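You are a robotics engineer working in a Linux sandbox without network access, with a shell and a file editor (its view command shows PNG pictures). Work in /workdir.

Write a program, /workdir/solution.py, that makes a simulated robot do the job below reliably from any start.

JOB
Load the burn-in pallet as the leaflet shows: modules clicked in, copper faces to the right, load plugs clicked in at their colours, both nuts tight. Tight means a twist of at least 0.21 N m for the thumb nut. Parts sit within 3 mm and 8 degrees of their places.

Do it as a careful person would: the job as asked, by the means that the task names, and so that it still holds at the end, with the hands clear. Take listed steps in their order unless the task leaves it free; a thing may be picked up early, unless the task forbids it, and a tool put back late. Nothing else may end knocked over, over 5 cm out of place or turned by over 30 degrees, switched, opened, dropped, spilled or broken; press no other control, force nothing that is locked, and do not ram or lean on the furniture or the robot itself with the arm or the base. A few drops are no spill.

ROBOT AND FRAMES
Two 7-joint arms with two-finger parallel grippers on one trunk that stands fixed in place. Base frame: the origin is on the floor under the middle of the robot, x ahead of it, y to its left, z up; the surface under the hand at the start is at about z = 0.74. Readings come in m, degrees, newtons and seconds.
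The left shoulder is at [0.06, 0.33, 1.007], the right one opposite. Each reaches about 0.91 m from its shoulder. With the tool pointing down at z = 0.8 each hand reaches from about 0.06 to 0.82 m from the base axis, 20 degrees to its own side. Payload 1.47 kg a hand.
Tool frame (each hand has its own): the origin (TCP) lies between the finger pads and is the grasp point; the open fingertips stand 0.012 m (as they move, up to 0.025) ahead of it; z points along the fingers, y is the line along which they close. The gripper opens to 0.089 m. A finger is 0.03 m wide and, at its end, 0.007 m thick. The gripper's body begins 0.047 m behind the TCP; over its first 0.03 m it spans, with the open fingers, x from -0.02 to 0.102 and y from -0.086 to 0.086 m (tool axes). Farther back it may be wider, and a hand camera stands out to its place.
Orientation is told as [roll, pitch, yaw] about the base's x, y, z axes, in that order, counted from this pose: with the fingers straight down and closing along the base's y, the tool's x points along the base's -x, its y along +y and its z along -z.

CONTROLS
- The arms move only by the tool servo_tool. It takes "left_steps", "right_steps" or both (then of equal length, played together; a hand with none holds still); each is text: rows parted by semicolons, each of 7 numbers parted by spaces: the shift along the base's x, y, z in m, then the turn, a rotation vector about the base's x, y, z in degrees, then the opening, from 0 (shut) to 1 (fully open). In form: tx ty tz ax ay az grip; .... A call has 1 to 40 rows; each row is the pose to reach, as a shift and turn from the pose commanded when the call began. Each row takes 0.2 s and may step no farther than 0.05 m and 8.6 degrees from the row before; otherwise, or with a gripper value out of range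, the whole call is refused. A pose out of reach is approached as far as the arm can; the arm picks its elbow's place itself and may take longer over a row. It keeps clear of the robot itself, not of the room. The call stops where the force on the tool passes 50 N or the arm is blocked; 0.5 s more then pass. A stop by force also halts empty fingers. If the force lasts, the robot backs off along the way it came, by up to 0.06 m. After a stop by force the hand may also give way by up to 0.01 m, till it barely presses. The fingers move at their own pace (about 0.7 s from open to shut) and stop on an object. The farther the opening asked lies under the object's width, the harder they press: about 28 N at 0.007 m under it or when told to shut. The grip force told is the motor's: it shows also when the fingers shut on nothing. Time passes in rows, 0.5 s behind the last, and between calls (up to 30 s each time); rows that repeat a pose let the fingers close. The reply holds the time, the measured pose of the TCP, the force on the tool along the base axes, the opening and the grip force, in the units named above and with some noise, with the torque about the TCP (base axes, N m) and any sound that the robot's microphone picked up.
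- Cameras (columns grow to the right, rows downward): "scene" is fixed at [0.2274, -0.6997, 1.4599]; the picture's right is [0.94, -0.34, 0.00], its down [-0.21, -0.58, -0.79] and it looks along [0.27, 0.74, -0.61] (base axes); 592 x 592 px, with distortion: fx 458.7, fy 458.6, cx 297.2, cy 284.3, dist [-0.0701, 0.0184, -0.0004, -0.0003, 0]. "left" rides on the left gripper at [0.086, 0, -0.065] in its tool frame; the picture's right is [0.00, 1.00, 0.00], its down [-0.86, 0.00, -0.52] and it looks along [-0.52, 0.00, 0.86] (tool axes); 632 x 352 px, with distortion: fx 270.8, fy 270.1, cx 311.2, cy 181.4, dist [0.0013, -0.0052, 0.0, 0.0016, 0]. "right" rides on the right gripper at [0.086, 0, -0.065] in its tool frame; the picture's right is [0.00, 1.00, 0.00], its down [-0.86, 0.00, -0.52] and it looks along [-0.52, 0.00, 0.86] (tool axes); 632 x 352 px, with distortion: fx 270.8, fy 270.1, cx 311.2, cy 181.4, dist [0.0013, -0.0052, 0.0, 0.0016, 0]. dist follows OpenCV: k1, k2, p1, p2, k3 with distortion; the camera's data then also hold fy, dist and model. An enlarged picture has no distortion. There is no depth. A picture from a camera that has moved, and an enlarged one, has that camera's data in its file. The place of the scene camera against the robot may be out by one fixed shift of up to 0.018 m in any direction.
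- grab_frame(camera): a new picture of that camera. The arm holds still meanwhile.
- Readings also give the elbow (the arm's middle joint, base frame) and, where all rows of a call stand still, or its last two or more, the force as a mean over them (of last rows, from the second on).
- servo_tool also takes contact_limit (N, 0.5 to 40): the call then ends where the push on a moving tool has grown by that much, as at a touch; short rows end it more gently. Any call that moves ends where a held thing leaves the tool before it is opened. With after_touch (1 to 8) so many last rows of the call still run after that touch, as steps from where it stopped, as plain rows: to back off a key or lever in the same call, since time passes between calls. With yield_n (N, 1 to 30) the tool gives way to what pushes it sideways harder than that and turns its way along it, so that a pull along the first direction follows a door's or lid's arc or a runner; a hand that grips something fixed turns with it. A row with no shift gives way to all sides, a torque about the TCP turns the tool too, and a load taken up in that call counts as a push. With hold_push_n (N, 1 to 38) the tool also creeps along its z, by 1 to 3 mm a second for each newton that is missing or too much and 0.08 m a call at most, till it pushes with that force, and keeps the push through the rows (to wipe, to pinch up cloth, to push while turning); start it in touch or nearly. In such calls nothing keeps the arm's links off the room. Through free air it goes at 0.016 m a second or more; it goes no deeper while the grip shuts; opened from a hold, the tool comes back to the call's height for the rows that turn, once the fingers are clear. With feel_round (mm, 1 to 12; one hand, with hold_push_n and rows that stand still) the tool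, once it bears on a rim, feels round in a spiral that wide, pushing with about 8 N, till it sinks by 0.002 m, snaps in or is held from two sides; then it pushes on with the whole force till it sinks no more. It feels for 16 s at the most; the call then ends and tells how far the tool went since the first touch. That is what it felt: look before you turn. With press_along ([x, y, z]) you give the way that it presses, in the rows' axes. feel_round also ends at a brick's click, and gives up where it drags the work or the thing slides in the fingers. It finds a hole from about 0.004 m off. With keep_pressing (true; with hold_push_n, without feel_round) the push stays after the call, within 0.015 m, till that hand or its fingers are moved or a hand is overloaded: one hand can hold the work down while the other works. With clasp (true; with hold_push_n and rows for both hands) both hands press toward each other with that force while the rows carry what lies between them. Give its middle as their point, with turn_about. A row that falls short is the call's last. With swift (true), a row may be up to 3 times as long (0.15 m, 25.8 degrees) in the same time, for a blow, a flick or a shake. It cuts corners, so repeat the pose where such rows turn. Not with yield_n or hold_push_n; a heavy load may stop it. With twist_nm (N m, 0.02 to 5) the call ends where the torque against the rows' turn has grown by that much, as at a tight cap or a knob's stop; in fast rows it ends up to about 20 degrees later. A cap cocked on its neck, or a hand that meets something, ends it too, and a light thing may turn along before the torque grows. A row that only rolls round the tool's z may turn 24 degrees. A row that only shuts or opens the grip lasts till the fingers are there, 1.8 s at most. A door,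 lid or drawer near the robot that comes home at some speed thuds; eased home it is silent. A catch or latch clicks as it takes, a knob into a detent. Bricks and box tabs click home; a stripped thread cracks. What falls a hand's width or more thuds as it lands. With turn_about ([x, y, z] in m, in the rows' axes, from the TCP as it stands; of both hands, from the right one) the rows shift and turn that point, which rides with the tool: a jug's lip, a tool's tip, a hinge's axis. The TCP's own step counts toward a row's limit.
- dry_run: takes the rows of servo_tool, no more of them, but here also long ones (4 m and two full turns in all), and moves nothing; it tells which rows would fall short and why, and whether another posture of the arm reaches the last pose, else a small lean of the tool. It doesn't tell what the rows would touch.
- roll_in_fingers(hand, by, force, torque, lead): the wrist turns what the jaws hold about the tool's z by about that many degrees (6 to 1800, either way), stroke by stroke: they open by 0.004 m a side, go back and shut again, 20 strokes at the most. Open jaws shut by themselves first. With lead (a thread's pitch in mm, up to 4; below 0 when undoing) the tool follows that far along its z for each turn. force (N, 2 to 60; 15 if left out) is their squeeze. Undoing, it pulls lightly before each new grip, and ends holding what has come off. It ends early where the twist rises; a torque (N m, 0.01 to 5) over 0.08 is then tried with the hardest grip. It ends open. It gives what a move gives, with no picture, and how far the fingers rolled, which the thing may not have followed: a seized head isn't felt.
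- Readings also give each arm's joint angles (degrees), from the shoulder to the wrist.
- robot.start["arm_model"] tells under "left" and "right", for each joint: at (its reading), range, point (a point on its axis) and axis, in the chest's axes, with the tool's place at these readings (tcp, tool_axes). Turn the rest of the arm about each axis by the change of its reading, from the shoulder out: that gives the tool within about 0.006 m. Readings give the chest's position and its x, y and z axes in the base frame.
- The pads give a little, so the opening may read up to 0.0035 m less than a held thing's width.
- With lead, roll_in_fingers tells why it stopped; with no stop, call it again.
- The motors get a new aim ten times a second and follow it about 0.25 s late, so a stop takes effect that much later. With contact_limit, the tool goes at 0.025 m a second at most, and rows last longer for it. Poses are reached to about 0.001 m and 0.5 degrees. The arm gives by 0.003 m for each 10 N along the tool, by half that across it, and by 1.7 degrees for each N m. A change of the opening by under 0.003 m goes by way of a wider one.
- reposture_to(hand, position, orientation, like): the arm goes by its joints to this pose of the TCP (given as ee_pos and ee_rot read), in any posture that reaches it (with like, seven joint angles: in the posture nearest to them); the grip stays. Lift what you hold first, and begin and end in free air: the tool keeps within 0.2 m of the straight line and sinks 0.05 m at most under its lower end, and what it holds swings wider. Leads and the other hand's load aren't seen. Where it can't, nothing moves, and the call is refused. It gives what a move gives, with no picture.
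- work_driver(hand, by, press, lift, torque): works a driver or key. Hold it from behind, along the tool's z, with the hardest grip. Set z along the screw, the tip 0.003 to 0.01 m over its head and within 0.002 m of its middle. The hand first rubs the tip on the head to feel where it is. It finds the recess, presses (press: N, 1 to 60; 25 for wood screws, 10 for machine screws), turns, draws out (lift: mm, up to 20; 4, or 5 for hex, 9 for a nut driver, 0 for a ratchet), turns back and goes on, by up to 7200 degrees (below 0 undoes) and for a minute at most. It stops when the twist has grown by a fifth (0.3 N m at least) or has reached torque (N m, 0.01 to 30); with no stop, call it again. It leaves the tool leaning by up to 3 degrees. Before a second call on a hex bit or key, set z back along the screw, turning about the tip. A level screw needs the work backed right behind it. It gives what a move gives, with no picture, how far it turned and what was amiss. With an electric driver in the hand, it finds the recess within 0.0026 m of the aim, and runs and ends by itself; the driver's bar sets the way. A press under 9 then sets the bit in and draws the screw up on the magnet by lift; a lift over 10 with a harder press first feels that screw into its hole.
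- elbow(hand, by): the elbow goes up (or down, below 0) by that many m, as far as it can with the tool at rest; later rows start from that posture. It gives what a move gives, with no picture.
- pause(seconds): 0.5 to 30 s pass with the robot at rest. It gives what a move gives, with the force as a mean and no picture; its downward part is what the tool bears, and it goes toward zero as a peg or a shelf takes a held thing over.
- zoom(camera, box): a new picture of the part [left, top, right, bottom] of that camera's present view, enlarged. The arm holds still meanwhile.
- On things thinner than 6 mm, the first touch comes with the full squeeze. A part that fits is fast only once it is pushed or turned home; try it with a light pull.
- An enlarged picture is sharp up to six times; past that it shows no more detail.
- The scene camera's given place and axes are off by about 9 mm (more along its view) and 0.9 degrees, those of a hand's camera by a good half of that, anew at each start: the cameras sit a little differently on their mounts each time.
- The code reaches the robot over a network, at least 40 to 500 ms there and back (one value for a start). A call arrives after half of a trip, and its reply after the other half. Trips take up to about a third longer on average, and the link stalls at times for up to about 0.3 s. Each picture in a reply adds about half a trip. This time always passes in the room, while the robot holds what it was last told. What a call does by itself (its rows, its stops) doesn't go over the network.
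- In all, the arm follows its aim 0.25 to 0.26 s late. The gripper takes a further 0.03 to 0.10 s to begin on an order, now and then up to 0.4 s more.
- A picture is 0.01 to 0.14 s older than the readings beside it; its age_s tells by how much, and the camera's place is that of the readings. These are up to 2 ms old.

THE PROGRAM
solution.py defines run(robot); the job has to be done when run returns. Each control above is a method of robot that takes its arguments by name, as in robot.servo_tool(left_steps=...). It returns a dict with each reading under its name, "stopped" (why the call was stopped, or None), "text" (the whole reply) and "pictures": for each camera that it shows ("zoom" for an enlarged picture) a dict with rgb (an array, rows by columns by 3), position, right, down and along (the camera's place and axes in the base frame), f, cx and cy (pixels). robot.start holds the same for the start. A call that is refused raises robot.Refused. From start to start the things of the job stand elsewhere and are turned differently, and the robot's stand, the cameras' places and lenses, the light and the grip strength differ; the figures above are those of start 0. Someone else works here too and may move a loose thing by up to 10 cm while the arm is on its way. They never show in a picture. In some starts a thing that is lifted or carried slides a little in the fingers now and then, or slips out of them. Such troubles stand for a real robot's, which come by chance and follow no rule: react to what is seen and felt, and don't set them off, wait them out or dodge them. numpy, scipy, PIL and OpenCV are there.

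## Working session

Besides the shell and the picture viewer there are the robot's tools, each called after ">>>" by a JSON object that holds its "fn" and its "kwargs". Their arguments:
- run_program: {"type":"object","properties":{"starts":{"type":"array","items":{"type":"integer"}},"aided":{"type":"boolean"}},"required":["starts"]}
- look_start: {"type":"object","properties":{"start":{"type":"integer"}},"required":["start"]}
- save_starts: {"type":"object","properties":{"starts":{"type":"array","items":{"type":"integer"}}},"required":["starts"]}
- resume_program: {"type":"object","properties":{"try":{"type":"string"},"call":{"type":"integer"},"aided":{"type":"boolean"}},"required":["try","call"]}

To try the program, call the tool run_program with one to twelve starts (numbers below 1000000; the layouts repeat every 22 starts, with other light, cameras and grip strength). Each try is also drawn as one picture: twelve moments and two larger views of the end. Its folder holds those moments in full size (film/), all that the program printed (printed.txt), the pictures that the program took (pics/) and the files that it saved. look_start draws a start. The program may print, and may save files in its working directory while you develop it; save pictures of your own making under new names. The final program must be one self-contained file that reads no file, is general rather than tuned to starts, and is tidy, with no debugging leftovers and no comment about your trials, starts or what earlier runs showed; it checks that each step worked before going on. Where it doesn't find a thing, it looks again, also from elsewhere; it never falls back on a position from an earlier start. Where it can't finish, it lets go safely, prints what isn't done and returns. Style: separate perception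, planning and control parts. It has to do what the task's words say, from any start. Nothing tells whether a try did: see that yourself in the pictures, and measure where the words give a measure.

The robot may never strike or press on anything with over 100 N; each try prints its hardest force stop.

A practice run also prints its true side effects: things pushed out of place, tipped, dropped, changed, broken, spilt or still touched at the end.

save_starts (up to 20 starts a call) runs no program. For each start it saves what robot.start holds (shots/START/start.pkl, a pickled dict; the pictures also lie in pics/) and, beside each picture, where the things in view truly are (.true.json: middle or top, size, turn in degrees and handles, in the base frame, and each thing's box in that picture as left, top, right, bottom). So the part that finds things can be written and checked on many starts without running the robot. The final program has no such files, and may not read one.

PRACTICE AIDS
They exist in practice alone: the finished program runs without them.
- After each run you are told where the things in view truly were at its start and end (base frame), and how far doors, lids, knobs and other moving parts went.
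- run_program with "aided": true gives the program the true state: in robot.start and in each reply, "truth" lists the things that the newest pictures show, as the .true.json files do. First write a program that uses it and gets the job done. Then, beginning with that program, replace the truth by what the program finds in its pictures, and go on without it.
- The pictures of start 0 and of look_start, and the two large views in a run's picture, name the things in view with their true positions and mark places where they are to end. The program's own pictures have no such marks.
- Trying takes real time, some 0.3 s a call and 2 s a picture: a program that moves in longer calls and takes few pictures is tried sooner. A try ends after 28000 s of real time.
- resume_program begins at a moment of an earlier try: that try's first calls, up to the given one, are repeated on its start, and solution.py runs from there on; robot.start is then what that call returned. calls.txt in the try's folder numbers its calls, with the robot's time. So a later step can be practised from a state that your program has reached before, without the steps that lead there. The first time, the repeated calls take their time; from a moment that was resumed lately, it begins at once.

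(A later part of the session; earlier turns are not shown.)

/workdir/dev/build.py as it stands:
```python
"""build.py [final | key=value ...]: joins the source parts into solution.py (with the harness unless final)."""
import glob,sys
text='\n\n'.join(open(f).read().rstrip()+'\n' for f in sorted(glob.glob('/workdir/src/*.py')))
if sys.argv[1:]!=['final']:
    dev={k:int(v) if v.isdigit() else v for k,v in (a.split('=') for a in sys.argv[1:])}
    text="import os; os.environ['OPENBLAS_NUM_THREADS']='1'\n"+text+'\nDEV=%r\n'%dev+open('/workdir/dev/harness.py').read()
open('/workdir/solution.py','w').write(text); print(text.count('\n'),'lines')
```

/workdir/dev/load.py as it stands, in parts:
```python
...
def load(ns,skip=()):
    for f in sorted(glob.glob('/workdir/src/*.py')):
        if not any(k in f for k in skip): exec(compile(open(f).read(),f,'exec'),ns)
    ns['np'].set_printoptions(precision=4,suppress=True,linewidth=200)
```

>>> {"fn": "run_program", "kwargs": {"starts": [4,6,8,13], "aided": true}}

```text
start 4: the program ran to its end; ended at 1823 s after 659 calls; force stops 0; side effects: none; picture: runs/034_start4/film.png
truly, at the start (base frame, m): burn-in pallet middle [0.585, 0.105, 0.793], turned -91.0 degrees; locking bar middle [0.756, 0.033, 0.746], turned -88.0 degrees; heat sink middle [0.444, -0.356, 0.767], turned 65.0 degrees; heat sink middle [0.421, 0.163, 0.767], turned -146.0 degrees; heat sink middle [0.543, -0.23, 0.767], turned 20.0 degrees; heat sink middle [0.705, -0.36, 0.767], turned -161.0 degrees; heat sink middle [0.798, -0.194, 0.767], turned 54.0 degrees; long sleeve middle [0.642, 0.485, 0.773], turned 104.0 degrees; long sleeve middle [0.58, 0.312, 0.773], turned 175.0 degrees; power module middle [0.422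, 0.271, 0.761], turned -122.0 degrees; power module middle [0.427, 0.391, 0.761], turned 110.0 degrees; power module middle [0.552, 0.469, 0.761], turned -130.0 degrees; power module middle [0.71, 0.286, 0.761], turned -6.0 degrees; power module middle [0.651, 0.419, 0.761], turned -51.0 degrees; white load plug middle [0.698, -0.177, 0.768], turned 0.0 degrees; yellow load plug middle [0.567, -0.123, 0.748], turned -22.0 degrees
truly, at the end (base frame, m): burn-in pallet middle [0.585, 0.106, 0.793], turned -91.0 degrees; locking bar middle [0.756, 0.033, 0.746], turned -88.0 degrees; heat sink middle [0.608, 0.002, 0.793], turned 88.0 degrees; heat sink middle [0.611, 0.208, 0.793], turned 89.0 degrees; heat sink middle [0.609, 0.104, 0.793], turned 89.0 degrees; heat sink middle [0.611, 0.157, 0.793], turned -92.0 degrees; heat sink middle [0.609, 0.053, 0.793], turned 89.0 degrees; long sleeve middle [0.642, 0.485, 0.773], turned 104.0 degrees; long sleeve middle [0.58, 0.312, 0.773], turned 175.0 degrees; power module middle [0.612, 0.208, 0.779], turned -91.0 degrees; power module middle [0.61, 0.105, 0.779], turned -92.0 degrees; power module middle [0.608, 0.053, 0.779], turned -92.0 degrees; power module middle [0.611, 0.157, 0.779], turned -91.0 degrees; power module middle [0.607, 0.001, 0.779], turned -92.0 degrees; white load plug middle [0.529, 0.211, 0.777], turned 89.0 degrees; yellow load plug middle [0.528, 0.159, 0.777], turned 89.0 degrees
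Trouble: practice pose.
Trouble: the power module met something on its way down.
Trouble: practice pose.
Trouble: the heat sink is not in its seat.
Trouble: the heat sink is not in its seat.
Trouble: practice pose.
Trouble: practice pose.
Trouble: the fingers missed the heat sink.
Trouble: the heat sink is not in its seat.
Trouble: practice pose.
Trouble: practice pose.
Stopped: dev stop.
Not done: 2 x sleeve, 1 x locking bar, 2 x thumb nut, tightening the nuts.

start 6: the program ran to its end; ended at 1345 s after 548 calls; force stops 0; side effects: none; picture: runs/034_start6/film.png
truly, at the start (base frame, m): burn-in pallet middle [0.583, -0.02, 0.793], turned -90.0 degrees; locking bar middle [0.734, 0.003, 0.746], turned -92.0 degrees; heat sink middle [0.406, 0.018, 0.767], turned 20.0 degrees; heat sink middle [0.363, -0.324, 0.767], turned -74.0 degrees; heat sink middle [0.34, -0.088, 0.767], turned -153.0 degrees; heat sink middle [0.442, -0.135, 0.767], turned -15.0 degrees; heat sink middle [0.785, -0.343, 0.767], turned -144.0 degrees; long sleeve middle [0.633, 0.439, 0.773], turned -142.0 degrees; long sleeve middle [0.446, 0.343, 0.773], turned 0.0 degrees; power module middle [0.439, 0.174, 0.761], turned 138.0 degrees; power module middle [0.569, 0.294, 0.761], turned -165.0 degrees; power module middle [0.354, 0.249, 0.761], turned -167.0 degrees; power module middle [0.553, 0.198, 0.761], turned -83.0 degrees; power module middle [0.682, 0.251, 0.761], turned -61.0 degrees; white load plug middle [0.705, -0.283, 0.768], turned -2.0 degrees; yellow load plug middle [0.478, -0.395, 0.748], turned -177.0 degrees
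truly, at the end (base frame, m): burn-in pallet middle [0.583, -0.02, 0.793], turned -90.0 degrees; locking bar middle [0.734, 0.003, 0.746], turned -92.0 degrees; heat sink middle [0.609, -0.072, 0.793], turned 90.0 degrees; heat sink middle [0.608, -0.02, 0.793], turned 90.0 degrees; heat sink middle [0.608, 0.032, 0.793], turned 90.0 degrees; heat sink middle [0.607, 0.084, 0.793], turned -90.0 degrees; heat sink middle [0.608, -0.124, 0.793], turned -90.0 degrees; long sleeve middle [0.633, 0.439, 0.773], turned -142.0 degrees; long sleeve middle [0.446, 0.343, 0.773], turned 0.0 degrees; power module middle [0.608, 0.032, 0.779], turned -90.0 degrees; power module middle [0.608, -0.02, 0.779], turned -90.0 degrees; power module middle [0.608, -0.072, 0.779], turned -90.0 degrees; power module middle [0.608, -0.123, 0.779], turned -90.0 degrees; power module middle [0.608, 0.084, 0.779], turned -90.0 degrees; white load plug middle [0.525, 0.084, 0.777], turned 89.0 degrees; yellow load plug middle [0.525, 0.032, 0.777], turned 90.0 degrees
Trouble: practice pose.
Trouble: the power module slipped out of the fingers.
Trouble: practice pose.
Trouble: the heat sink slipped out of the fingers.
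Trouble: the heat sink is not where it was.
Trouble: the heat sink is not in its seat.
Trouble: the white load plug slipped out of the fingers.
Stopped: dev stop.
Not done: 2 x sleeve, 1 x locking bar, 2 x thumb nut, tightening the nuts.

start 8: the program ran to its end; ended at 1457 s after 540 calls; force stops 0; side effects: none; picture: runs/034_start8/film.png
truly, at the start (base frame, m): burn-in pallet middle [0.6, -0.03, 0.793], turned -92.0 degrees; locking bar middle [0.729, 0.003, 0.746], turned -91.0 degrees; heat sink middle [0.441, -0.388, 0.767], turned 96.0 degrees; heat sink middle [0.511, -0.245, 0.767], turned 157.0 degrees; heat sink middle [0.435, -0.308, 0.767], turned -75.0 degrees; heat sink middle [0.629, -0.451, 0.767], turned -20.0 degrees; heat sink middle [0.387, -0.087, 0.767], turned -172.0 degrees; long sleeve middle [0.579, 0.363, 0.773], turned -155.0 degrees; long sleeve middle [0.773, 0.364, 0.773], turned 176.0 degrees; power module middle [0.439, 0.18, 0.761], turned 77.0 degrees; power module middle [0.545, 0.238, 0.761], turned -96.0 degrees; power module middle [0.487, 0.311, 0.761], turned -145.0 degrees; power module middle [0.688, 0.236, 0.761], turned -82.0 degrees; power module middle [0.749, 0.306, 0.761], turned 64.0 degrees; white load plug middle [0.771, -0.314, 0.748], turned -166.0 degrees; yellow load plug middle [0.801, -0.44, 0.748], turned 94.0 degrees
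truly, at the end (base frame, m): burn-in pallet middle [0.6, -0.03, 0.793], turned -92.0 degrees; locking bar middle [0.729, 0.003, 0.746], turned -91.0 degrees; heat sink middle [0.626, -0.031, 0.793], turned -92.0 degrees; heat sink middle [0.624, -0.083, 0.793], turned -92.0 degrees; heat sink middle [0.621, -0.135, 0.793], turned 87.0 degrees; heat sink middle [0.628, 0.02, 0.793], turned 87.0 degrees; heat sink middle [0.63, 0.072, 0.793], turned 87.0 degrees; long sleeve middle [0.579, 0.363, 0.773], turned -155.0 degrees; long sleeve middle [0.773, 0.364, 0.773], turned 176.0 degrees; power module middle [0.623, -0.083, 0.779], turned -92.0 degrees; power module middle [0.621, -0.135, 0.779], turned -92.0 degrees; power module middle [0.63, 0.073, 0.779], turned -92.0 degrees; power module middle [0.625, -0.031, 0.779], turned -92.0 degrees; power module middle [0.628, 0.02, 0.779], turned -93.0 degrees; white load plug middle [0.547, 0.076, 0.777], turned -92.0 degrees; yellow load plug middle [0.545, 0.024, 0.777], turned 87.0 degrees
Trouble: practice pose.
Trouble: practice pose.
Trouble: practice pose.
Trouble: practice pose.
Trouble: practice pose.
Trouble: practice pose.
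Stopped: dev stop.
Not done: 2 x sleeve, 1 x locking bar, 2 x thumb nut, tightening the nuts.

start 13: the program ran to its end; ended at 1637 s after 673 calls; force stops 0; side effects: none; picture: runs/034_start13/film.png
truly, at the start (base frame, m): burn-in pallet middle [0.488, 0.067, 0.793], turned -8.0 degrees; locking bar middle [0.764, 0.124, 0.746], turned -90.0 degrees; heat sink middle [0.412, -0.125, 0.767], turned 137.0 degrees; heat sink middle [0.79, -0.217, 0.767], turned -13.0 degrees; heat sink middle [0.326, -0.258, 0.767], turned 24.0 degrees; heat sink middle [0.512, -0.373, 0.767], turned 144.0 degrees; heat sink middle [0.553, -0.135, 0.767], turned 85.0 degrees; long sleeve middle [0.832, 0.408, 0.773], turned 176.0 degrees; long sleeve middle [0.708, 0.41, 0.773], turned 152.0 degrees; power module middle [0.472, 0.228, 0.761], turned -80.0 degrees; power module middle [0.56, 0.386, 0.761], turned 5.0 degrees; power module middle [0.441, 0.427, 0.761], turned -173.0 degrees; power module middle [0.647, 0.256, 0.761], turned -74.0 degrees; power module middle [0.654, 0.316, 0.761], turned -98.0 degrees; white load plug middle [0.694, -0.167, 0.768], turned 1.0 degrees; yellow load plug middle [0.639, -0.339, 0.748], turned -75.0 degrees
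truly, at the end (base frame, m): burn-in pallet middle [0.488, 0.067, 0.793], turned -8.0 degrees; locking bar middle [0.764, 0.124, 0.746], turned -90.0 degrees; heat sink middle [0.493, 0.093, 0.793], turned -8.0 degrees; heat sink middle [0.441, 0.1, 0.793], turned -8.0 degrees; heat sink middle [0.389, 0.107, 0.793], turned -8.0 degrees; long sleeve middle [0.832, 0.408, 0.773], turned 176.0 degrees; long sleeve middle [0.708, 0.41, 0.773], turned 152.0 degrees; power module middle [0.595, 0.077, 0.779], turned -8.0 degrees; power module middle [0.544, 0.085, 0.779], turned -8.0 degrees; power module middle [0.493, 0.092, 0.779], turned -8.0 degrees; power module middle [0.389, 0.107, 0.779], turned -8.0 degrees; power module middle [0.441, 0.099, 0.779], turned -9.0 degrees; white load plug middle [0.377, 0.025, 0.777], turned -8.0 degrees; yellow load plug middle [0.429, 0.017, 0.777], turned 172.0 degrees; orange load plug middle [0.48, 0.01, 0.777], turned 172.0 degrees; thumb nut middle [0.485, -0.297, 0.749], turned -2.0 degrees
Trouble: practice pose.
Trouble: the power module slipped out of the fingers.
Trouble: practice pose.
Trouble: the way is blocked.
Trouble: the power module cannot be put down as it is held.
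Trouble: the hand met something on its way to the power module.
Trouble: the way is blocked.
Trouble: the heat sink slipped out of the fingers.
Trouble: practice pose.
Trouble: practice pose.
Stopped: dev stop.
Not done: 2 x sleeve, 1 x locking bar, 2 x thumb nut, tightening the nuts.
```

```bash
cd /workdir; cp -al runs/034_* keep/; python3 dev/build.py final; for d in runs/034_*; do echo $d; grep "ODD\|MISHAP\|> nudge\|> find\|END\|CRASH\|Error" $d/log.txt | grep -v "practice pose" | sed 's/@P([^)]*)//' | cut -c1-150; done
```

```text
3019 lines
runs/034_start13
== ODD power module edge P(349.1 -4.2 753.5 y64.3 t0.0) up [0. 0. 1.]
!! MISHAP the power module slipped out of the fingers [487.2 326.2 902.4]
== ODD power module edge P(521.7 157.4 798.5 y93.1 t90.0) up [ 0. -1.  0.]
!! MISHAP the way is blocked [370.3 136.8 884.2]
!! MISHAP the power module cannot be put down as it is held [373.7 394.6 813.3]
!! MISHAP the hand met something on its way to the power module [418.5 350.6 784.5]
== ODD heat sink  P(416.6 393.7 759.9 y-44.9 t90.0) up [0. 1. 0.]
!! MISHAP the way is blocked [373.2 350.2 800. ]
!! MISHAP the way is blocked [405.4 249.  831.5]
!! MISHAP the way is blocked [322.  -66.  831.5]
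!! MISHAP the way is blocked [322.  -66.  831.5]
!! MISHAP the heat sink slipped out of the fingers [407.8 -54.7 888.3]
> find heat sink 
== ODD red load plug edge P(304.5 13.0 769.5 y-116.8 t90.0) up [1. 0. 0.]
== ODD yellow load plug edge P(311.9 29.3 761.5 y-143.2 t90.0) up [0. 1. 0.]
== END t 1637 real 1313 cpu 197
runs/034_start4
== ODD power module edge P(582.6 -70.5 753.7 y83.7 t0.0) up [0. 0. 1.]
== ODD power module edge P(474.6 174.7 798.7 y-98.2 t90.0) up [ 0. -1.  0.]
!! MISHAP the power module met something on its way down [474.6 174.7 798.7]
== ODD power module edge P(499.1 273.5 753.7 y12.8 t0.0) up [0. 0. 1.]
!! MISHAP the heat sink is not in its seat [612.4 209.3 792.7]
!! MISHAP the heat sink is not in its seat [609.7 105.2 792.7]
== ODD heat sink  P(561.8 -326.8 760.1 y85.2 t90.0) up [0. 1. 0.]
== ODD heat sink  P(339.2 259.2 758.7 y104.1 t90.0) up [1. 0. 0.]
!! MISHAP the fingers missed the heat sink [345.2 233.8 758.7]
!! MISHAP the heat sink is not in its seat [607.6   1.6 792.7]
== ODD red load plug edge P(489.8 127.2 761.7 y142.4 t90.0) up [0. 1. 0.]
> find load plug orange
== ODD orange load plug edge P(512.7 -61.5 769.7 y101.6 t90.0) up [1. 0. 0.]
== END t 1823 real 1374 cpu 156
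runs/034_start6
== ODD power module edge P(520.8 152.4 754.0 y-70.9 t0.0) up [0. 0. 1.]
== ODD power module edge P(492.2 103.7 754.0 y109.4 t0.0) up [0. 0. 1.]
!! MISHAP the power module slipped out of the fingers [436.2 176.1 799.7]
== ODD heat sink edge P(637.5 156.3 754.0 y-39.9 t0.0) up [0. 0. 1.]
== ODD heat sink  P(317.8 221.2 760.4 y-151.4 t90.0) up [0. 1. 0.]
!! MISHAP the heat sink slipped out of the fingers [580.6 203.3 882.2]
!! MISHAP the heat sink is not where it was [314.  92. 767.]
!! MISHAP the heat sink is not in its seat [608.  -71.8 793. ]
== ODD white load plug edge P(505.9 150.8 762.0 y-130.8 t90.0) up [0. 1. 0.]
!! MISHAP the white load plug slipped out of the fingers [500.3 156.4 790.1]
> find load plug white
== END t 1345 real 1064 cpu 134
runs/034_start8
== ODD power module  P(448.6 1.6 785.1 y-70.1 t90.0) up [ 0. -1.  0.]
== ODD power module edge P(595.4 143.2 796.1 y179.7 t0.0) up [-0.  0. -1.]
== ODD heat sink edge P(631.0 129.8 773.1 y-34.4 t90.0) up [1. 0. 0.]
== ODD orange load plug  P(447.2 -75.2 768.1 y128.9 t0.0) up [-0.  0. -1.]
== ODD yellow load plug edge P(506.3 -80.3 762.1 y-0.5 t90.0) up [0. 1. 0.]
== ODD white load plug  P(333.9 321.3 756.1 y161.2 t90.0) up [1. 0. 0.]
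== END t 1457 real 1027 cpu 90
```

```bash
cd /workdir; for s in 4 6; do grep -B9 -A0 "not in its seat" runs/034_start$s/log.txt | grep -v "zoom\|pose_in_f" | sed 's/ q \[[^]]*\]//; s/the force on the tool changed.*/TOUCH/' | cut -c1-190; done; grep -B8 "fingers missed" runs/034_start4/log.txt | cut -c1-190; grep -B3 "not where it was" runs/034_start6/log.txt | cut -c1-190; grep -h "shows heat\|confirm heat sink.*views 1" runs/034_*/log.txt | awk '{print $2,$9}' | sort | awk '{a[$1]=a[$1]" "$2} END{for(k in a) print k,a[k]}'
```

```text
  = look_at_load heat sink truth-est [-0.4 -0.6 -3.4] yaw 89.0 tilt 0 cpu0.2
  = follow_pallet True d[-0.1  0.3  0. ] r[ 0.   0.  -0.1] sup 0.82 n 424
  #227 592s servo l n21 contact=3.0 [613.3 209.2 832.8] [0.0, 0.0, 88.4] F [-0.8 -0.4  1.1] w40.7 ["stopped in row 17 (left hand): TOUCH
  #228 599s servo l n3 hold_pu=8 feel_ro=4 [609.6 209.2 833.3] [-1.6, 0.4, 89.2] F [-0.8  0.3  7.1] w40.7 q  ['the left tool went since the first touch: [-0.0037, 0.0003, 0.0006]', 'stopped 
  #229 600s servo l n8 contact=3.0 [609.7 209.1 833.3] [-1.5, 0.3, 89.2] F [0.1 0.1 1.4] w40.7 q  ["stopped in row 4 (left hand): TOUCH
  = insert 0.004 off [ 0.3 -2.7  4.5] clicks 5 cpu0.0
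  #230 602s servo l n2  [608.9 209.5 833.3] [-1.5, 0.3, 89.2] F [ 0.3  0.  -0.1] w57.2 q  
  #231 604s servo l n6  [608.3 207.4 864.4] [-1.6, 0.3, 89.2] F [-0.6  0.2 -0.6] w57.2 q  
!! MISHAP the heat sink is not in its seat [612.4 209.3 792.7]
--
  = look_at_load heat sink truth-est [-0.2  0.1 -1.6] yaw 88.0 tilt 0 cpu0.2
  = follow_pallet True d[-0.1 -0.3  0. ] r[ 0.  0. -0.] sup 0.80 n 668
  #272 712s servo r n25 contact=3.0 [609.4 101.9 831.5] [0.0, 10.1, -91.6] F [ 0.7 -0.1  0. ] w40.6 ["stopped in row 22 (right hand): TOUCH
  #273 718s servo r n3 hold_pu=8 feel_ro=4 [607.6 100.7 831.5] [1.0, 11.2, -91.4] F [-0.1 -0.4  6.5] w40.6 q  ['the right tool went since the first touch: [-0.0022, -0.0016, 0.0001]', 'stopp
  #274 720s servo r n7 contact=3.0 [607.7 100.8 831.5] [1.0, 11.2, -91.4] F [0.5 0.4 1. ] w40.6 q  ["stopped in row 5 (right hand): TOUCH
  = insert 0.002 off [ 2.2 -2.2  2.1] clicks 0 cpu0.0
  #275 721s servo r n2  [607.6 100.8 831.5] [1.0, 11.2, -91.4] F [0.  0.6 0.1] w57.3 q  
  #276 723s servo r n6  [607.9 100.1 861.6] [1.0, 11.2, -91.4] F [-0.2  0.3  0.4] w57.3 q  
!! MISHAP the heat sink is not in its seat [609.7 105.2 792.7]
--
  = look_at_load heat sink truth-est [ 0.3 -1.  -2.2] yaw 89.0 tilt 1 cpu0.2
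  = follow_pallet True d[0.5 0.4 0. ] r[0. 0. 0.] sup 0.85 n 243
  #414 1139s servo l n25 contact=3.0 [608.6  10.2 836.8] [0.0, -29.9, -91.1] F [ 0.7 -0.2  0.9] w41.0 ["stopped in row 22 (left hand): TOUCH
  #415 1156s servo l n3 hold_pu=8 feel_ro=4 [608.4  12.7 835.8] [0.5, -30.3, -91.7] F [-0.5 -0.2  7.1] w41.0 q  ['the left tool went since the first touch: [0.0002, 0.0022, -0.0005]']
  #416 1157s servo l n1  [608.4  12.9 838.2] [0.6, -30.1, -91.8] F [-0.3 -1.8 -1.3] w41.0 q  
  #417 1159s servo l n8 contact=3.0 [608.5  13.2 836.3] [0.6, -30.3, -91.8] F [-0.5 -1.4  0.2] w41.0 q  ["stopped in row 5 (left hand): TOUCH
  = insert 0.003 off [-2.5  0.7  2.3] clicks 5 cpu0.0
  #418 1160s servo l n2  [609.   14.1 836.1] [0.6, -30.3, -91.8] F [-0.1 -0.3  0.1] w57.4 q  
  #419 1162s servo l n6  [609.6  14.3 866.7] [0.7, -30.3, -91.8] F [ 0.4  0.3 -0.1] w57.4 q  
!! MISHAP the heat sink is not in its seat [607.6   1.6 792.7]
  = look_at_load heat sink truth-est [-0.1 -0.1 -3.9] yaw 90.0 tilt 0 cpu0.1
  = follow_pallet True d[ 0.6 -0.3  0. ] r[0. 0. 0.] sup 0.80 n 515
  #366 880s servo r n25 contact=3.0 [608.9 -72.  832.4] [0.1, 0.1, -90.1] F [-0.4  0.6 -0.4] w40.8 ["stopped in row 21 (right hand): TOUCH
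  #367 897s servo r n3 hold_pu=8 feel_ro=4 [608.4 -78.1 831.4] [0.9, 1.4, -90.0] F [-0.3  0.5  7. ] w40.8 q  ['the right tool went since the first touch: [-0.0004, -0.0062, -0.0008]']
  #368 898s servo r n1  [606.3 -78.  831.4] [0.8, 1.2, -90.0] F [ 3.8 10.4 -1.5] w40.8 q  
  #369 899s servo r n7 contact=3.0 [606.3 -77.9 831.5] [0.7, 1.2, -89.9] F [0.5 0.8 0.8] w40.8 q  ["stopped in row 4 (right hand): TOUCH
  = insert 0.003 off [ 6.2 -1.8  2.9] clicks 3 cpu0.0
  #370 900s servo r n2  [606.3 -78.3 831.3] [0.7, 1.2, -89.9] F [0.2 0.3 0.1] w57.2 q  
  #371 902s servo r n6  [606.  -77.6 862. ] [0.7, 1.2, -89.9] F [ 0.5 -0.4  0.5] w57.2 q  
!! MISHAP the heat sink is not in its seat [608.  -71.8 793. ]
  #383 zoom l 
  = confirm heat sink True views 1 match 0.93 d[-0.4 -0.   0. ] r[ 0.  -0.   0.1] truth-est [-0.2  0.2  0.3] yaw -65.0 tilt 90 cpu0.1
  #384 1052s servo l n14 contact=3.0 [354.6 192.6 767.9] [0.1, 59.8, -76.2] F [ 0.1 -0.1 -0.1] w57.4 q [-81 -58 122 117  11  79 130] 
  #385 1053s servo l n2  [354.6 192.7 768. ] [0.1, 59.8, -76.2] F [-0.1 -0.2  0. ] w0.1 q  
  #386 zoom l 
  #387 1055s servo l n2  [354.6 192.7 768. ] [0.1, 59.8, -76.2] F [-0. -0.  0.] w56.4 q  
  #388 1057s servo l n4  [354.1 192.8 798.8] [0.1, 59.7, -76.2] F [-0.9  0.  -0.7] w56.4 q  
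  #389 1059s servo l n6  [354.7 192.9 828.3] [0.1, 59.8, -76.2] F [ 0.5 -0.2 -0.4] w56.4 q  
!! MISHAP the fingers missed the heat sink [345.2 233.8 758.7]
  #343 828s servo r n11 contact=3.0 [313.8  92.1 833.2] [0.2, 0.3, -120.0] F [-0.2  1.   0.6] w57.4 q  
  #344 zoom r 
  = confirm heat sink False views 1 match 0.31 d[-6.5  3.6  0. ] r[0.  0.  0.1] truth-est [-22.5  13.4  -0. ] yaw 60.0 tilt 0 cpu0.1
!! MISHAP the heat sink is not where it was [314.  92. 767.]
confirm  0.31 0.52 0.61 0.63 0.63 0.64 0.68 0.70 0.71 0.71 0.71 0.72 0.72 0.73 0.73 0.75 0.76 0.77 0.77 0.78 0.80 0.82 0.82 0.82 0.84 0.84 0.85 0.87 0.88 0.89 0.93 0.94 0.94
shows  0.66 0.75 0.77 0.77 0.78 0.81 0.82 0.83 0.85 0.85 0.87 0.87 0.88 0.90 0.91 0.96 0.96
```

```bash
cd /workdir; grep -B9 "way is blocked" runs/034_start13/log.txt | grep -v "zoom\|pose_in_f" | sed 's/the force on the tool changed.*/TOUCH/' | cut -c1-230 | head -60; grep -B22 "> find load plug orange" runs/034_start4/log.txt | grep -v "^  #" | cut -c1-200;  grep "orange" runs/034_start4/log.txt | head -5 | cut -c1-200
```

```text
  #145 337s servo l n2 contact=3.0 [419.1 259.6 884.4] [0.0, 54.8, 128.2] F [-0.3  0.   0.7] w0.1 q  
  #147 340s servo l n18  [404.2 222.3 887.5] [0.9, 49.0, 146.8] F [-0.6 -0.2  0.1] w0.1 q [-116   63   94  167 -115   20   45] ["left hand out of reach, approached as far as the arm can: row 7 (row 7: the arm would meet the robot'
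> park 
  #148 344s servo l n18  [ 319.4  491.  1027.3] [8.7, 4.1, -156.6] F [-0.1 -0.1 -0.3] w0.1 q [-175    7  139  113 -175  -70  166] ['left hand out of reach, approached as far as the arm can: row 15 (row 15: joint 1, 5 at its end (1
  #149 reposture_to REFUSED it found no way there; nothing moved
> park 
  #150 346s servo l n24  [ 322.1  481.1 1023.2] [8.4, 6.8, -167.0] F [ 0.5  0.  -0.4] w0.1 q [-172    9  139  115 -175  -68  157] ['left hand out of reach, approached as far as the arm can: row 4 (row 4: joint 1, 5 at its end (1 i
  #151 347s servo l n3  [ 322.1  481.2 1023.2] [8.4, 6.8, -166.9] F [ 0.   0.1 -0.1] w0.1 q  
!! MISHAP the way is blocked [370.3 136.8 884.2]
--
  #307 783s servo r n2  [ 504.9 -380.7  802. ] [-8.6, -39.8, 60.1] F [-0.2  0.2  1.7] w40.0 q  
  = squared_by_pads actual d[ 0.3  5.4 -0. ] r[-4.8  0.1  4.5] kept d[0.5 0.  0.2] r[0.  0.1 0. ] cpu0.0
  #309 785s servo r n5  [ 503.8 -380.5  829.8] [-9.0, -39.7, 60.3] F [0.3 0.7 0. ] w38.3 q  
> set_down Stop(P(373.2 350.2 770.0 y-134.9 t50.0) o54)
  #310 791s servo r n25  [384.5 286.4 925.3] [-16.3, 46.8, -156.9] F [ 0.4 -0.2 -1.2] w38.3 q [  79   41   -8   75  140  -25 -105] 
  #311 793s servo r n3  [374.2 339.6 926. ] [-2.7, 49.7, -138.6] F [ 0.6 -0.2 -1.3] w38.3 q  ['right hand out of reach, approached as far as the arm can: row 2 (row 2: the arm would meet the other arm; short by 0.011 m and 2.']
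  #312 795s servo r n27 contact=3.0 [375.6 339.4 913.7] [-2.7, 49.8, -138.7] F [-0.4  0.1 -0.5] w38.3 q [  82   57  -20   49  166  -32 -135] ['right hand out of reach, approached as far as the arm can: row 4 (row 4: the arm would 
  #313 796s servo r n3  [375.5 339.5 913.7] [-2.7, 49.8, -138.7] F [ 0.2  0.2 -0.6] w38.3 q  ['the right forearm leant on something, up to 5 N']
!! MISHAP the way is blocked [373.2 350.2 800. ]
> set_down Stop(P(405.4 249.0 801.5 y-30.0 t40.1) o56)
  #314 797s servo r n24  [377.9 330.9 928.6] [12.8, 44.8, -121.5] F [ 0.1 -0.9 -1.2] w38.3 q [  75   67  -10   24  161  -50 -151] ['right hand out of reach, approached as far as the arm can: row 5 (row 5: the arm is stretched; sho
> park 
  #315 803s servo r n23  [ 299.4 -549.5 1061.2] [0.0, 0.0, 145.1] F [ 0.  -0.8 -1.2] w38.3 q [  64  -37  -70  105  145  -89 -146] 
  #316 reposture_to REFUSED it found no way there; nothing moved
> park 
  #317 809s servo r n26  [377.1  29.  929.9] [23.5, -17.8, -84.6] F [-0.2 -0.1 -0.7] w38.3 q [  22   53   70   90  106  -94 -175] ['right hand out of reach, approached as far as the arm can: row 24 (row 24: joint 6, 7 at its end (
  #318 810s servo r n3  [376.6  29.1 930. ] [23.5, -17.9, -84.6] F [ 0.1 -0.1 -0.6] w38.3 q  
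!! MISHAP the way is blocked [405.4 249.  831.5]
> set_down Stop(P(322.0 -66.0 801.5 y-90.0 t40.1) o56)
  #319 812s servo r n9  [370.1  20.8 930.1] [21.8, -19.1, -85.5] F [ 0.   0.5 -0.3] w38.3 q  ['right hand out of reach, approached as far as the arm can: row 3 (row 3: joint 6, 7 at its end (1 is at the shoulder); short by 0.']
> park 
  #320 817s servo r n24  [ 300.6 -550.3 1060.1] [0.1, -0.3, 145.0] F [-0.5 -0.5 -0.9] w38.3 q [-112   43  111  106  140  -92 -140] 
  #321 reposture_to REFUSED it found no way there; nothing moved
> park 
  #322 822s servo r n24  [ 320.3 -106.3  931.4] [7.7, -35.8, -103.2] F [-0.2 -0.4 -0.3] w38.3 q [  21   39   49   98  141  -94 -175] ['right hand out of reach, approached as far as the arm can: row 22 (row 22: joint 6, 7 at its en
  #323 823s servo r n3  [ 320.3 -106.4  931.3] [7.7, -35.8, -103.2] F [ 0.2  0.1 -0.9] w38.3 q  
!! MISHAP the way is blocked [322.  -66.  831.5]
> set_down Stop(P(322.0 -66.0 801.5 y-90.0 t40.1) o56)
  #324 825s servo r n6  [ 319.8 -105.1  930. ] [7.7, -35.8, -102.7] F [ 1.   0.3 -0.1] w38.3 q  ['right hand out of reach, approached as far as the arm can: row 3 (row 3: joint 6, 7 at its end (1 is at the shoulder); short by 0.']
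> park 
  #325 830s servo r n22  [ 300.3 -549.5 1060.8] [0.0, 0.0, 145.0] F [ 0.   0.5 -1. ] w38.3 q [  49  -10  -82  102  169  -79 -175] 
  #326 reposture_to REFUSED it found no way there; nothing moved
> park 
  #327 835s servo r n24  [ 319.4 -105.2  930.3] [8.1, -36.1, -103.2] F [ 0.4  0.5 -1.2] w38.3 q [  21   39   49   98  140  -94 -175] ['right hand out of reach, approached as far as the arm can: row 22 (row 22: joint 6, 7 at its en
  #328 836s servo r n3  [ 319.3 -105.6  930.4] [8.1, -36.1, -103.2] F [-0.1 -0.3 -0.7] w38.3 q  
!! MISHAP the way is blocked [322.  -66.  831.5]
  = confirm red load plug True views 1 match 0.73 d[-1.5 -1.3  0. ] r[-0.  -0.  -1.8]  cpu0.0
  = squared_by_pads actual d[0.6 0.  0.5] r[ 0.1 -0.2  0.2] kept d[0.6 0.  0.5] r[ 0.  -0.2  0. ] cpu0.0
> fit Stop(P(505.0 56.0 803.0 y178.6 t30.0) o38) 52
  = pose_in_fingers n 128 same cpu0.1
  = look_at_load red load plug  cpu0.1
  = follow_pallet True d[ 0.1 -0.1  0. ] r[0. 0. 0.] sup 0.82 n 569
  = insert 0.000 off [-0.1  0.7 -2.3] clicks 7 cpu0.0
== ADVANCE load plug call 524 t 1461 real 1106 cpu 120
> find load plug orange
  = hunt orange load plug at [494.1 132.7 761.7] reach 0.17 views 3 -> 0.48 [508.4 107.5 777.5] up [  5.    8.6 -99.5]  cpu2.6
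  = hunt orange load plug at [508.4 107.5 777.5] reach 0.04 views 5 -> 0.32 [505.8 107.2 773.9] up [  -1.6   -1.1 -100. ]  cpu3.3
> find load plug orange
  = hunt orange load plug at [ 250.  -250.   739.7] reach 0.10 views 3 ->  cpu0.3
  = hunt orange load plug at [250.  -50.  739.7] reach 0.10 views 3 ->  cpu0.3
```

```bash
cd /workdir; cat src/40_kinematics.py; grep "repos" runs/034_start13/log.txt | sed 's/F \[[^]]*\]//' | cut -c1-150 | head -40; grep -c "leant" runs/0[12-3]*/log.txt | grep -v ":0"; grep -c "reposture_to REFUSED" runs/0[12-3]*/log.txt | grep -v ":0"; grep -n "add: lacking\|orange.*False" runs/034_start4/log.txt | head -8 | cut -c1-260
```

```text
# =============================================================================
# Planning: what the arms can reach
# =============================================================================

TOOL_DOWN = np.diag([-1.0, 1.0, -1.0])
SHOULDER = {"left": np.array([0.06, 0.33, 1.007]), "right": np.array([0.06, -0.33, 1.007])}
JOINT_SIGN = {"left": np.array([-1, 1, -1, 1, -1, 1, -1]), "right": np.ones(7)}
UPPER_ARM = np.array([0.0525, 0.0, 0.293])
FOREARM = np.array([-0.0775, 0.0, 0.3425])
WRIST_TO_TCP = np.array([-0.076, 0.0, 0.2468])
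LONGEST_REACH = 0.641
JOINT_LOW = np.array([-165, -100, -165, 30, -120, -80, -160])
JOINT_HIGH = np.array([165, 105, 165, 172, 120, 160, 160])
LAST_JOINT_ANGLES = np.arange(-160.0, 161.0, 8.0)


def tool_rotation(yaw, tilt=0.0):
    """Fingers down, turned by yaw, then leaned by tilt so that the camera side rises."""
    return turn(Z_AXIS, yaw) @ turn(Y_AXIS, tilt) @ TOOL_DOWN


def _stacked_turn(axis, radians):
    i, j = ((1, 2), (2, 0), (0, 1))[axis]
    matrix = np.zeros(np.shape(radians) + (3, 3))
    matrix[..., axis, axis] = 1.0
    matrix[..., i, i] = matrix[..., j, j] = np.cos(radians)
    matrix[..., j, i] = np.sin(radians)
    matrix[..., i, j] = -np.sin(radians)
    return matrix


def excess(amount, scale):
    """The cost of going beyond a bound by an amount."""
    return (np.maximum(amount, 0) / scale) ** 2


def best_postures(hand, poses):
    """For each tool pose the easiest posture and its strain, which is infinite where there is none."""
    R = np.array([pose.R for pose in poses]) @ np.diag([-1.0, -1.0, 1.0])
    p = np.array([pose.p for pose in poses]) - SHOULDER[hand]
    q7 = np.radians(LAST_JOINT_ANGLES)
    R6 = R[:, None] @ _stacked_turn(2, -q7)
    wrist = p[:, None] - R6 @ WRIST_TO_TCP
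    reach = np.linalg.norm(wrist, axis=2)
    a, b = np.linalg.norm(UPPER_ARM), np.linalg.norm(FOREARM)
    straight = np.arctan2(UPPER_ARM[0], UPPER_ARM[2]) - np.arctan2(FOREARM[0], FOREARM[2])
    q4 = straight + np.arccos(np.clip((reach ** 2 - a * a - b * b) / (2 * a * b), -1, 1))
    in_forearm = _stacked_turn(1, -q4) @ UPPER_ARM + FOREARM
    in_wrist = np.einsum("nkij,nki->nkj", R6, wrist)
    sine = -in_wrist[..., 1] / in_forearm[..., 0]
    q5 = np.arcsin(np.clip(sine, -1, 1))
    q6 = np.arctan2(in_forearm[..., 0] * np.cos(q5), in_forearm[..., 2])
    q6 -= np.arctan2(in_wrist[..., 0], in_wrist[..., 2])
    R3 = R6 @ _stacked_turn(1, -q6) @ _stacked_turn(2, -q5) @ _stacked_turn(1, -q4)
    q1, q3 = np.arctan2(R3[..., 1, 2], R3[..., 0, 2]), np.arctan2(R3[..., 2, 1], -R3[..., 2, 0])
    q2 = np.arccos(np.clip(R3[..., 2, 2], -1, 1))
    flip = np.abs(q3) > np.pi / 2
    q = np.stack([q1 + np.pi * flip, np.where(flip, -q2, q2), q3 + np.pi * flip, q4, q5, q6, q7 + 0 * q1], axis=2)
    q = wrap(np.degrees(q))
    elbow_height = (R3 @ UPPER_ARM)[..., 2]
    elbow_up = unit(R3 @ UPPER_ARM - wrist * (np.einsum("nki,nki->nk", R3 @ UPPER_ARM, wrist) / reach ** 2)[..., None])
    valid = (reach < LONGEST_REACH) & (np.abs(sine) < 0.98) & ((q > JOINT_LOW) & (q < JOINT_HIGH)).all(axis=2)
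    valid &= (elbow_height > -0.06) & (wrist[..., 2] > -0.16)
    strain = (1 - elbow_up[..., 2]) + 0.5 * (q[..., 4] / 90) ** 2 + 0.3 * (q[..., 6] / 160) ** 4
    strain += excess(reach - 0.59, 0.033) + excess(q[..., 3] - 150, 20) + excess(-25 - q[..., 5], 25)
    heel = p + SHOULDER[hand] - WRIST_TO_TCP[2] * R[..., 2]
    from_other_arm = np.linalg.norm(heel[:, :2] - SHOULDER[hand][:2] * (1, -1), axis=1)
    strain += (excess(0.2 - heel[:, 0], 0.04) + excess(0.27 - from_other_arm, 0.05))[:, None]
    strain = np.where(valid, strain, np.inf)
    best, rows = strain.argmin(axis=1), np.arange(len(poses))
    return q[rows, best] * JOINT_SIGN[hand], strain[rows, best]


def split_rotation(R):
    """A tool rotation as a lean from straight down (a rotation vector, radians) and a spin in degrees."""
    axis = np.cross(-Z_AXIS, R[:, 2])
    lean = unit(axis) * np.arctan2(np.linalg.norm(axis), -R[2, 2])
    return lean, Pose(R=Rotation.from_rotvec(-lean).as_matrix() @ R @ TOOL_DOWN).yaw


def bearing(hand, point):
    """The direction from a shoulder to a point, in degrees."""
    x, y, _ = point - SHOULDER[hand]
    return np.degrees(np.arctan2(y, x))


def wrist_bearing(hand, pose):
    return bearing(hand, pose.p - WRIST_TO_TCP[2] * pose.R[:, 2])


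def wrist_spin(hand, pose, last_joint):
    """The tool's spin, unwrapped so that it agrees with an angle of the arm's last joint."""
    expected = wrist_bearing(hand, pose) + 180.0 - last_joint * JOINT_SIGN[hand][6]
    return expected + wrap(split_rotation(pose.R)[1] - expected)


def swing_path(hand, start, last_joint, goal):
    """Poses along a straight line, spun the way round that keeps the last joint inside its range."""
    goal_joints, strain = best_postures(hand, [goal])
    spin_from = wrist_spin(hand, start, last_joint)
    spin_to = wrist_spin(hand, goal, goal_joints[0, 6] if np.isfinite(strain[0]) else 0.0)
    lean_from, lean_to = split_rotation(start.R)[0], split_rotation(goal.R)[0]
    swing = abs(spin_to - spin_from) + np.degrees(np.linalg.norm(lean_to - lean_from))
    steps = int(np.ceil(max(swing / 8.0, start.gap(goal)[0] / 0.046, 1)))
    path = []
    for s in np.linspace(0, 1, steps + 1)[1:]:
        lean = Rotation.from_rotvec(lean_from + s * (lean_to - lean_from)).as_matrix()
        path.append(Pose(start.p + s * (goal.p - start.p), lean @ tool_rotation(spin_from + s * (spin_to - spin_from))))
    return path
  #1 4s repos l n1  [ 300.5  550.3 1059.9] [0.0, 0.1, -145.2]  w88.9 q [-43 -30   0 129   0  80  -8] 
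  #2 7s repos r n1  [ 299.9 -550.7 1060.3] [-0.2, 0.2, 144.7]  w88.8 q [-43 -30   0 129   0  80  -7] 
  #16 23s repos l n1  [ 301.   551.  1060.8] [-0.1, -0.1, -145.0]  w0.0 q [-43 -29   0 129   0  80  -7] 
  #38 58s repos r n1  [ 299.8 -550.5 1059.9] [0.2, 0.0, 145.0]  w0.0 q [-43 -30   0 129   0  80  -7] 
  #65 136s repos l n1  [ 299.7  550.4 1059.9] [-0.2, -0.1, -145.1]  w0.0 q [-43 -29   1 129   0  80  -8] 
  #149 reposture_to REFUSED it found no way there; nothing moved
  #154 358s repos l n1  [ 300.   549.8 1059.8] [0.2, -0.1, -145.1]  w0.1 q [-44 -29   1 129   0  80  -8] 
  #302 771s repos l n1  [ 300.2  550.2 1060.1] [0.1, -0.1, -145.1]  w36.1 q [-43 -29   0 129   0  80  -8] 
  #316 reposture_to REFUSED it found no way there; nothing moved
  #321 reposture_to REFUSED it found no way there; nothing moved
  #326 reposture_to REFUSED it found no way there; nothing moved
  #334 861s repos r n1  [ 300.5 -549.8 1060.4] [-0.1, 0.2, 144.7]  w0.0 q [-42 -30   0 129   0  80  -7] 
  #342 884s repos r n1  [ 300.3 -550.  1060.7] [-0.1, 0.1, 145.0]  w0.0 q [-43 -30   0 129   0  80  -7] 
  #366 941s repos l n1  [ 300.4  549.9 1060.3] [0.3, -0.1, -145.2]  w0.0 q [-43 -29   0 129   0  80  -8] 
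  #374 968s repos r n1  [ 300.1 -549.5 1060.1] [0.3, -0.1, 144.9]  w0.0 q [-43 -30   0 129   0  80  -7] 
  #404 1027s repos l n1  [ 300.4  550.5 1059.8] [0.0, -0.1, -145.1]  w57.3 q [-43 -29   0 129   0  80  -8] 
  #420 1060s repos r n1  [ 300.5 -549.5 1060.8] [-0.2, 0.0, 145.0]  w57.2 q [-43 -30   0 129   0  80  -7] 
  #462 1137s repos l n1  [ 300.4  550.3 1060. ] [-0.1, 0.0, -144.8]  w0.1 q [-43 -29   0 129   0  80  -7] 
  #484 1204s repos r n1  [ 299.7 -549.7 1060.7] [0.1, -0.1, 145.0]  w0.0 q [-43 -30   0 129   0  80  -7] 
  #500 1237s repos l n1  [ 300.3  549.9 1059.8] [-0.1, 0.0, -145.0]  w57.3 q [-42 -30   0 129   0  80  -7] 
  #583 1428s repos r n1  [ 299.8 -549.3 1060.5] [0.3, 0.0, 145.1]  w47.9 q [-43 -30   0 129   0  80  -7] 
  #599 1468s repos l n1  [ 300.   550.6 1059.6] [0.0, -0.1, -144.9]  w38.4 q [-43 -29   0 129   0  80  -7] 
  #641 1562s repos r n1  [ 300.  -549.9 1060.7] [0.0, 0.2, 145.1]  w47.9 q [-43 -30   0 129   0  80  -7] 
  #657 1603s repos l n1  [ 300.5  550.2 1060.4] [0.3, 0.0, -145.0]  w37.7 q [-43 -29   0 129   0  80  -8] 
  #673 1637s repos r n1  [ 299.7 -549.9 1060.5] [0.1, 0.0, 145.3]  w32.0 q [-43 -30   1 129   0  80  -8] 
runs/019_start14/log.txt:1
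runs/034_start13/log.txt:2
runs/018_start4/log.txt:1
runs/018_start6/log.txt:2
runs/022_start2/log.txt:1
runs/022_start3/log.txt:1
runs/027_start4405/log.txt:1
runs/032_start9903/log.txt:2
runs/034_start13/log.txt:4
53:  = add: lacking [('load plug', 2)] eeve:0.96*  bar:0.90* dule:0.89* eeve:0.88*  nut:0.87* dule:0.86* rack:0.86* dule:0.86* sink:0.85* dule:0.84* sink:0.81* dule:0.81*  nut:0.81* plug:0.79* sink:0.73* plug:0.72* sink:0.71* sink:0.70* plug:0.68*  bar:0.61 ra
54:  = add: lacking [('load plug', 1)] plug:0.80*
117:  = add: lacking [('load plug', 1)] dule:0.65* plug:0.32 plug:0.31
118:  = add: lacking [('load plug', 1)] plug:0.83
192:  = add: lacking [('load plug', 1)] dule:0.82* dule:0.35 plug:0.31 plug:0.30
193:  = add: lacking [('load plug', 1)] 
207:  = add: lacking [('load plug', 1)] plug:0.33
208:  = add: lacking [('load plug', 1)] 
```

```bash
cd /workdir; grep -h "leant" runs/0[12-3]*/log.txt | sed 's/F \[[^]]*\]//' | cut -c1-120,200-420; sed -n '/^  #143 /,/^  #155 /p;/^  #303 /,/^  #310 /p;/^  #328 /,/^  #335 /p' runs/034_start13/log.txt | grep -v zoom | sed 's/F \[[^]]*\]//' | cut -c1-150; for r in 018_start4 018_start6 022_start2 022_start3 027_start4405 032_start9903; do echo $r; grep -B1 "REFUSED" runs/$r/log.txt | grep -v "REFUSED\|^--" | sed 's/F \[[^]]*\]//' | cut -c1-130; done; python3 - <<'E'
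import pickle
f=open('/workdir/runs/034_start13/replies.pkl','rb')
while True:
    n,name,kw,r=pickle.load(f)
    if n in (311,312,313): print(n,[l for l in r['text'].split('\n') if not l.startswith(('left_','right_f','right_g','chest','truth'))])
    if n>313: break
E
```

```text
  #239 692s servo l n18 contact=3.0 [ 418.3 -269.6  781.8] [-0.4, 70.0, 119.5]  w19.9 q [  -9  111   80  104 -175   40  ft hand): the force on the tool changed by as much as was asked; the commanded pose now lies on the row's lin"]
  #313 796s servo r n3  [375.5 339.5 913.7] [-2.7, 49.8, -138.7]  w38.3 q  ['the right forearm leant on something, up to
  #314 797s servo r n24  [377.9 330.9 928.6] [12.8, 44.8, -121.5]  w38.3 q [  75   67  -10   24  161  -50 -151] ['right tretched; short by 0.004 m and 6.0 degrees)', 'the right forearm leant on something, up to 6 N']
  #144 336s servo l n10  [419.1 259.1 888.6] [0.0, 54.9, 128.2]  w0.1 q  
  #145 337s servo l n2 contact=3.0 [419.1 259.6 884.4] [0.0, 54.8, 128.2]  w0.1 q  
  #147 340s servo l n18  [404.2 222.3 887.5] [0.9, 49.0, 146.8]  w0.1 q [-116   63   94  167 -115   20   45] ["left hand out of reach, approached as f
> park 
  #148 344s servo l n18  [ 319.4  491.  1027.3] [8.7, 4.1, -156.6]  w0.1 q [-175    7  139  113 -175  -70  166] ['left hand out of reach, approached a
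  #149 reposture_to REFUSED it found no way there; nothing moved
> park 
  #150 346s servo l n24  [ 322.1  481.1 1023.2] [8.4, 6.8, -167.0]  w0.1 q [-172    9  139  115 -175  -68  157] ['left hand out of reach, approached a
  #151 347s servo l n3  [ 322.1  481.2 1023.2] [8.4, 6.8, -166.9]  w0.1 q  
!! MISHAP the way is blocked [370.3 136.8 884.2]
> refresh [370.3 136.8 884.2] power module
> look_round [370.3 136.8 884.2]
  #152 348s servo l n23  [ 324.8  469.3 1019.8] [7.2, 8.2, -178.2]  w0.1 q [-175   10  143  117 -175  -67  148] ['left hand out of reach, approached a
> park 
  #153 352s servo l n23  [ 317.   491.4 1029.8] [-6.6, 6.3, 85.8]  w0.1 q [-175    7  139  112 -175  -71   49] ['left hand out of reach, approached as
  #154 358s repos l n1  [ 300.   549.8 1059.8] [0.2, -0.1, -145.1]  w0.1 q [-44 -29   1 129   0  80  -8] 
> park 
  #155 361s servo l n13  [362.  127.3 932.9] [0.0, 10.0, -132.0]  w0.1 q [-31 -44  62 140  32  64  56] 
  #303 776s servo r n20  [ 505.  -380.   894.9] [-8.7, -39.7, 60.7]  w57.2 q [-32  -4  13 141  62  43  55] 
  #304 779s servo r n12 contact=3.0 [ 505.4 -379.2  842.7] [-8.7, -39.7, 60.7]  w57.2 q  
  = confirm heat sink True views 1 match 0.77 d[-0.9 -1.   0. ] r[ 0.   0.  -0.3] truth-est [0.8 1.2 0.5] yaw 144.0 tilt 0 cpu0.1
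  #306 782s servo r n12 contact=3.0 [ 504.6 -381.   801.6] [-8.7, -39.7, 60.2]  w57.2 q  
  #307 783s servo r n2  [ 504.9 -380.7  802. ] [-8.6, -39.8, 60.1]  w40.0 q  
  = squared_by_pads actual d[ 0.3  5.4 -0. ] r[-4.8  0.1  4.5] kept d[0.5 0.  0.2] r[0.  0.1 0. ] cpu0.0
  #309 785s servo r n5  [ 503.8 -380.5  829.8] [-9.0, -39.7, 60.3]  w38.3 q  
> set_down Stop(P(373.2 350.2 770.0 y-134.9 t50.0) o54)
  #310 791s servo r n25  [384.5 286.4 925.3] [-16.3, 46.8, -156.9]  w38.3 q [  79   41   -8   75  140  -25 -105] 
  #328 836s servo r n3  [ 319.3 -105.6  930.4] [8.1, -36.1, -103.2]  w38.3 q  
!! MISHAP the way is blocked [322.  -66.  831.5]
  #329 842s servo r n39 contact=3.0 [ 320.  -105.5  807.6] [8.2, -36.1, -103.2]  w38.3 q [  25   52   43  100  133  -84 -166] ["stopped in row 27 (rig
  #330 843s servo r n2  [ 319.6 -105.7  807.6] [7.6, -36.0, -102.9]  w50.0 q  
  #331 846s servo r n8  [ 319.5 -105.6  852.7] [7.6, -35.9, -102.9]  w50.0 q  
  = free_hand [[ 322.7 -114.   771.9]] cpu0.5
> refresh [ 322.7 -114.   771.9] heat sink
> look_round [ 322.7 -114.   771.9]
  #332 848s servo r n18  [ 338.1 -140.7  890.9] [-7.9, -10.5, -86.2]  w0.0 q [ -19   68   95  116  120  -94 -175] ['right hand out of reach, approache
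> park 
  #333 852s servo r n21  [ 299.2 -550.  1059.5] [0.2, -0.3, 145.0]  w0.0 q [-113   41  111  106  141  -91 -141] 
  #334 861s repos r n1  [ 300.5 -549.8 1060.4] [-0.1, 0.2, 144.7]  w0.0 q [-42 -30   0 129   0  80  -7] 
> park 
  #335 867s servo r n28  [ 375.9 -207.1  897.1] [0.1, 43.8, -60.5]  w0.0 q [   0   -2   -2  137   37   75 -141] 
018_start4
  #373 978s servo l n15  [ 298.4  547.6 1058.7] [-0.3, 0.2, -145.2]  w21.5 q [-113   42  112  107  140  -91 -140] 
018_start6
  #217 691s servo l n17  [ 302.1  548.8 1058.4] [0.2, -0.2, -144.9]  w0.0 q [-115   35  107  105  146  -87 -147] 
  #424 1594s servo l n15  [ 297.7  550.4 1059.1] [-0.1, 0.0, -145.3]  w0.0 q [  32   34 -108  105 -147  -86  133] 
022_start2
  #613 1870s servo l n22  [ 299.7  550.6 1061.4] [-0.3, 0.3, -145.1]  w29.2 q [  53    5 -100  102 -175  -78  166] 
022_start3
  #300 977s servo l n16  [ 300.4  550.9 1061. ] [-0.1, -0.1, -144.5]  w0.0 q [-110   46  113  106  137  -94 -137] 
027_start4405
  #81 366s servo r n17  [ 299.7 -550.1 1061. ] [-0.1, 0.2, 144.7]  w0.0 q [-113   41  111  106  141  -91 -141] 
032_start9903
  #416 1021s servo l n17  [ 299.9  549.8 1060.6] [0.0, 0.2, -145.1]  w0.1 q [-113   41  111  106  141  -91 -142] 
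  #540 1337s servo r n14  [ 300.2 -549.8 1060. ] [0.0, 0.1, 145.0]  w0.0 q [  30   39 -110  105 -143  -89  129] 
311 ['time_s: 792.8', 'right_ee_pos: [0.3742, 0.3396, 0.926]', 'right_ee_rot: [-2.7, 49.7, -138.6]', 'right_joint angles: [82.0, 56.5, -20.3, 47.6, 166.8, -34.3, -137.3]', 'right_elbow: [0.1133, -0.0614, 1.1301]', 'right hand out of reach, approached as far as the arm can: row 2 (row 2: the arm would meet the other arm; short by 0.011 m and 2.0 degrees)', "right joints allow a turn about the tool's z of: [310.0, 0.0]"]
312 ['time_s: 794.6', 'right_ee_pos: [0.3756, 0.3394, 0.9137]', 'right_ee_rot: [-2.7, 49.8, -138.7]', 'right_joint angles: [82.5, 57.0, -20.7, 49.2, 166.1, -32.6, -135.9]', 'right_elbow: [0.1142, -0.0615, 1.1257]', 'right hand out of reach, approached as far as the arm can: row 4 (row 4: the arm would meet the other arm; short by 0.007 m and 0.0 degrees)', "right joints allow a turn about the tool's z of: [310.0, 0.0]"]
313 ['time_s: 795.8', 'right_ee_pos: [0.3755, 0.3395, 0.9137]', 'right_ee_rot: [-2.7, 49.8, -138.7]', 'right_mean force: [0.23, 0.21, -0.64]', 'right_joint angles: [82.5, 57.0, -20.7, 49.2, 166.1, -32.6, -135.9]', 'right_elbow: [0.1142, -0.0615, 1.1257]', "right joints allow a turn about the tool's z of: [310.0, 0.0]", 'the right forearm leant on something, up to 5 N']
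```

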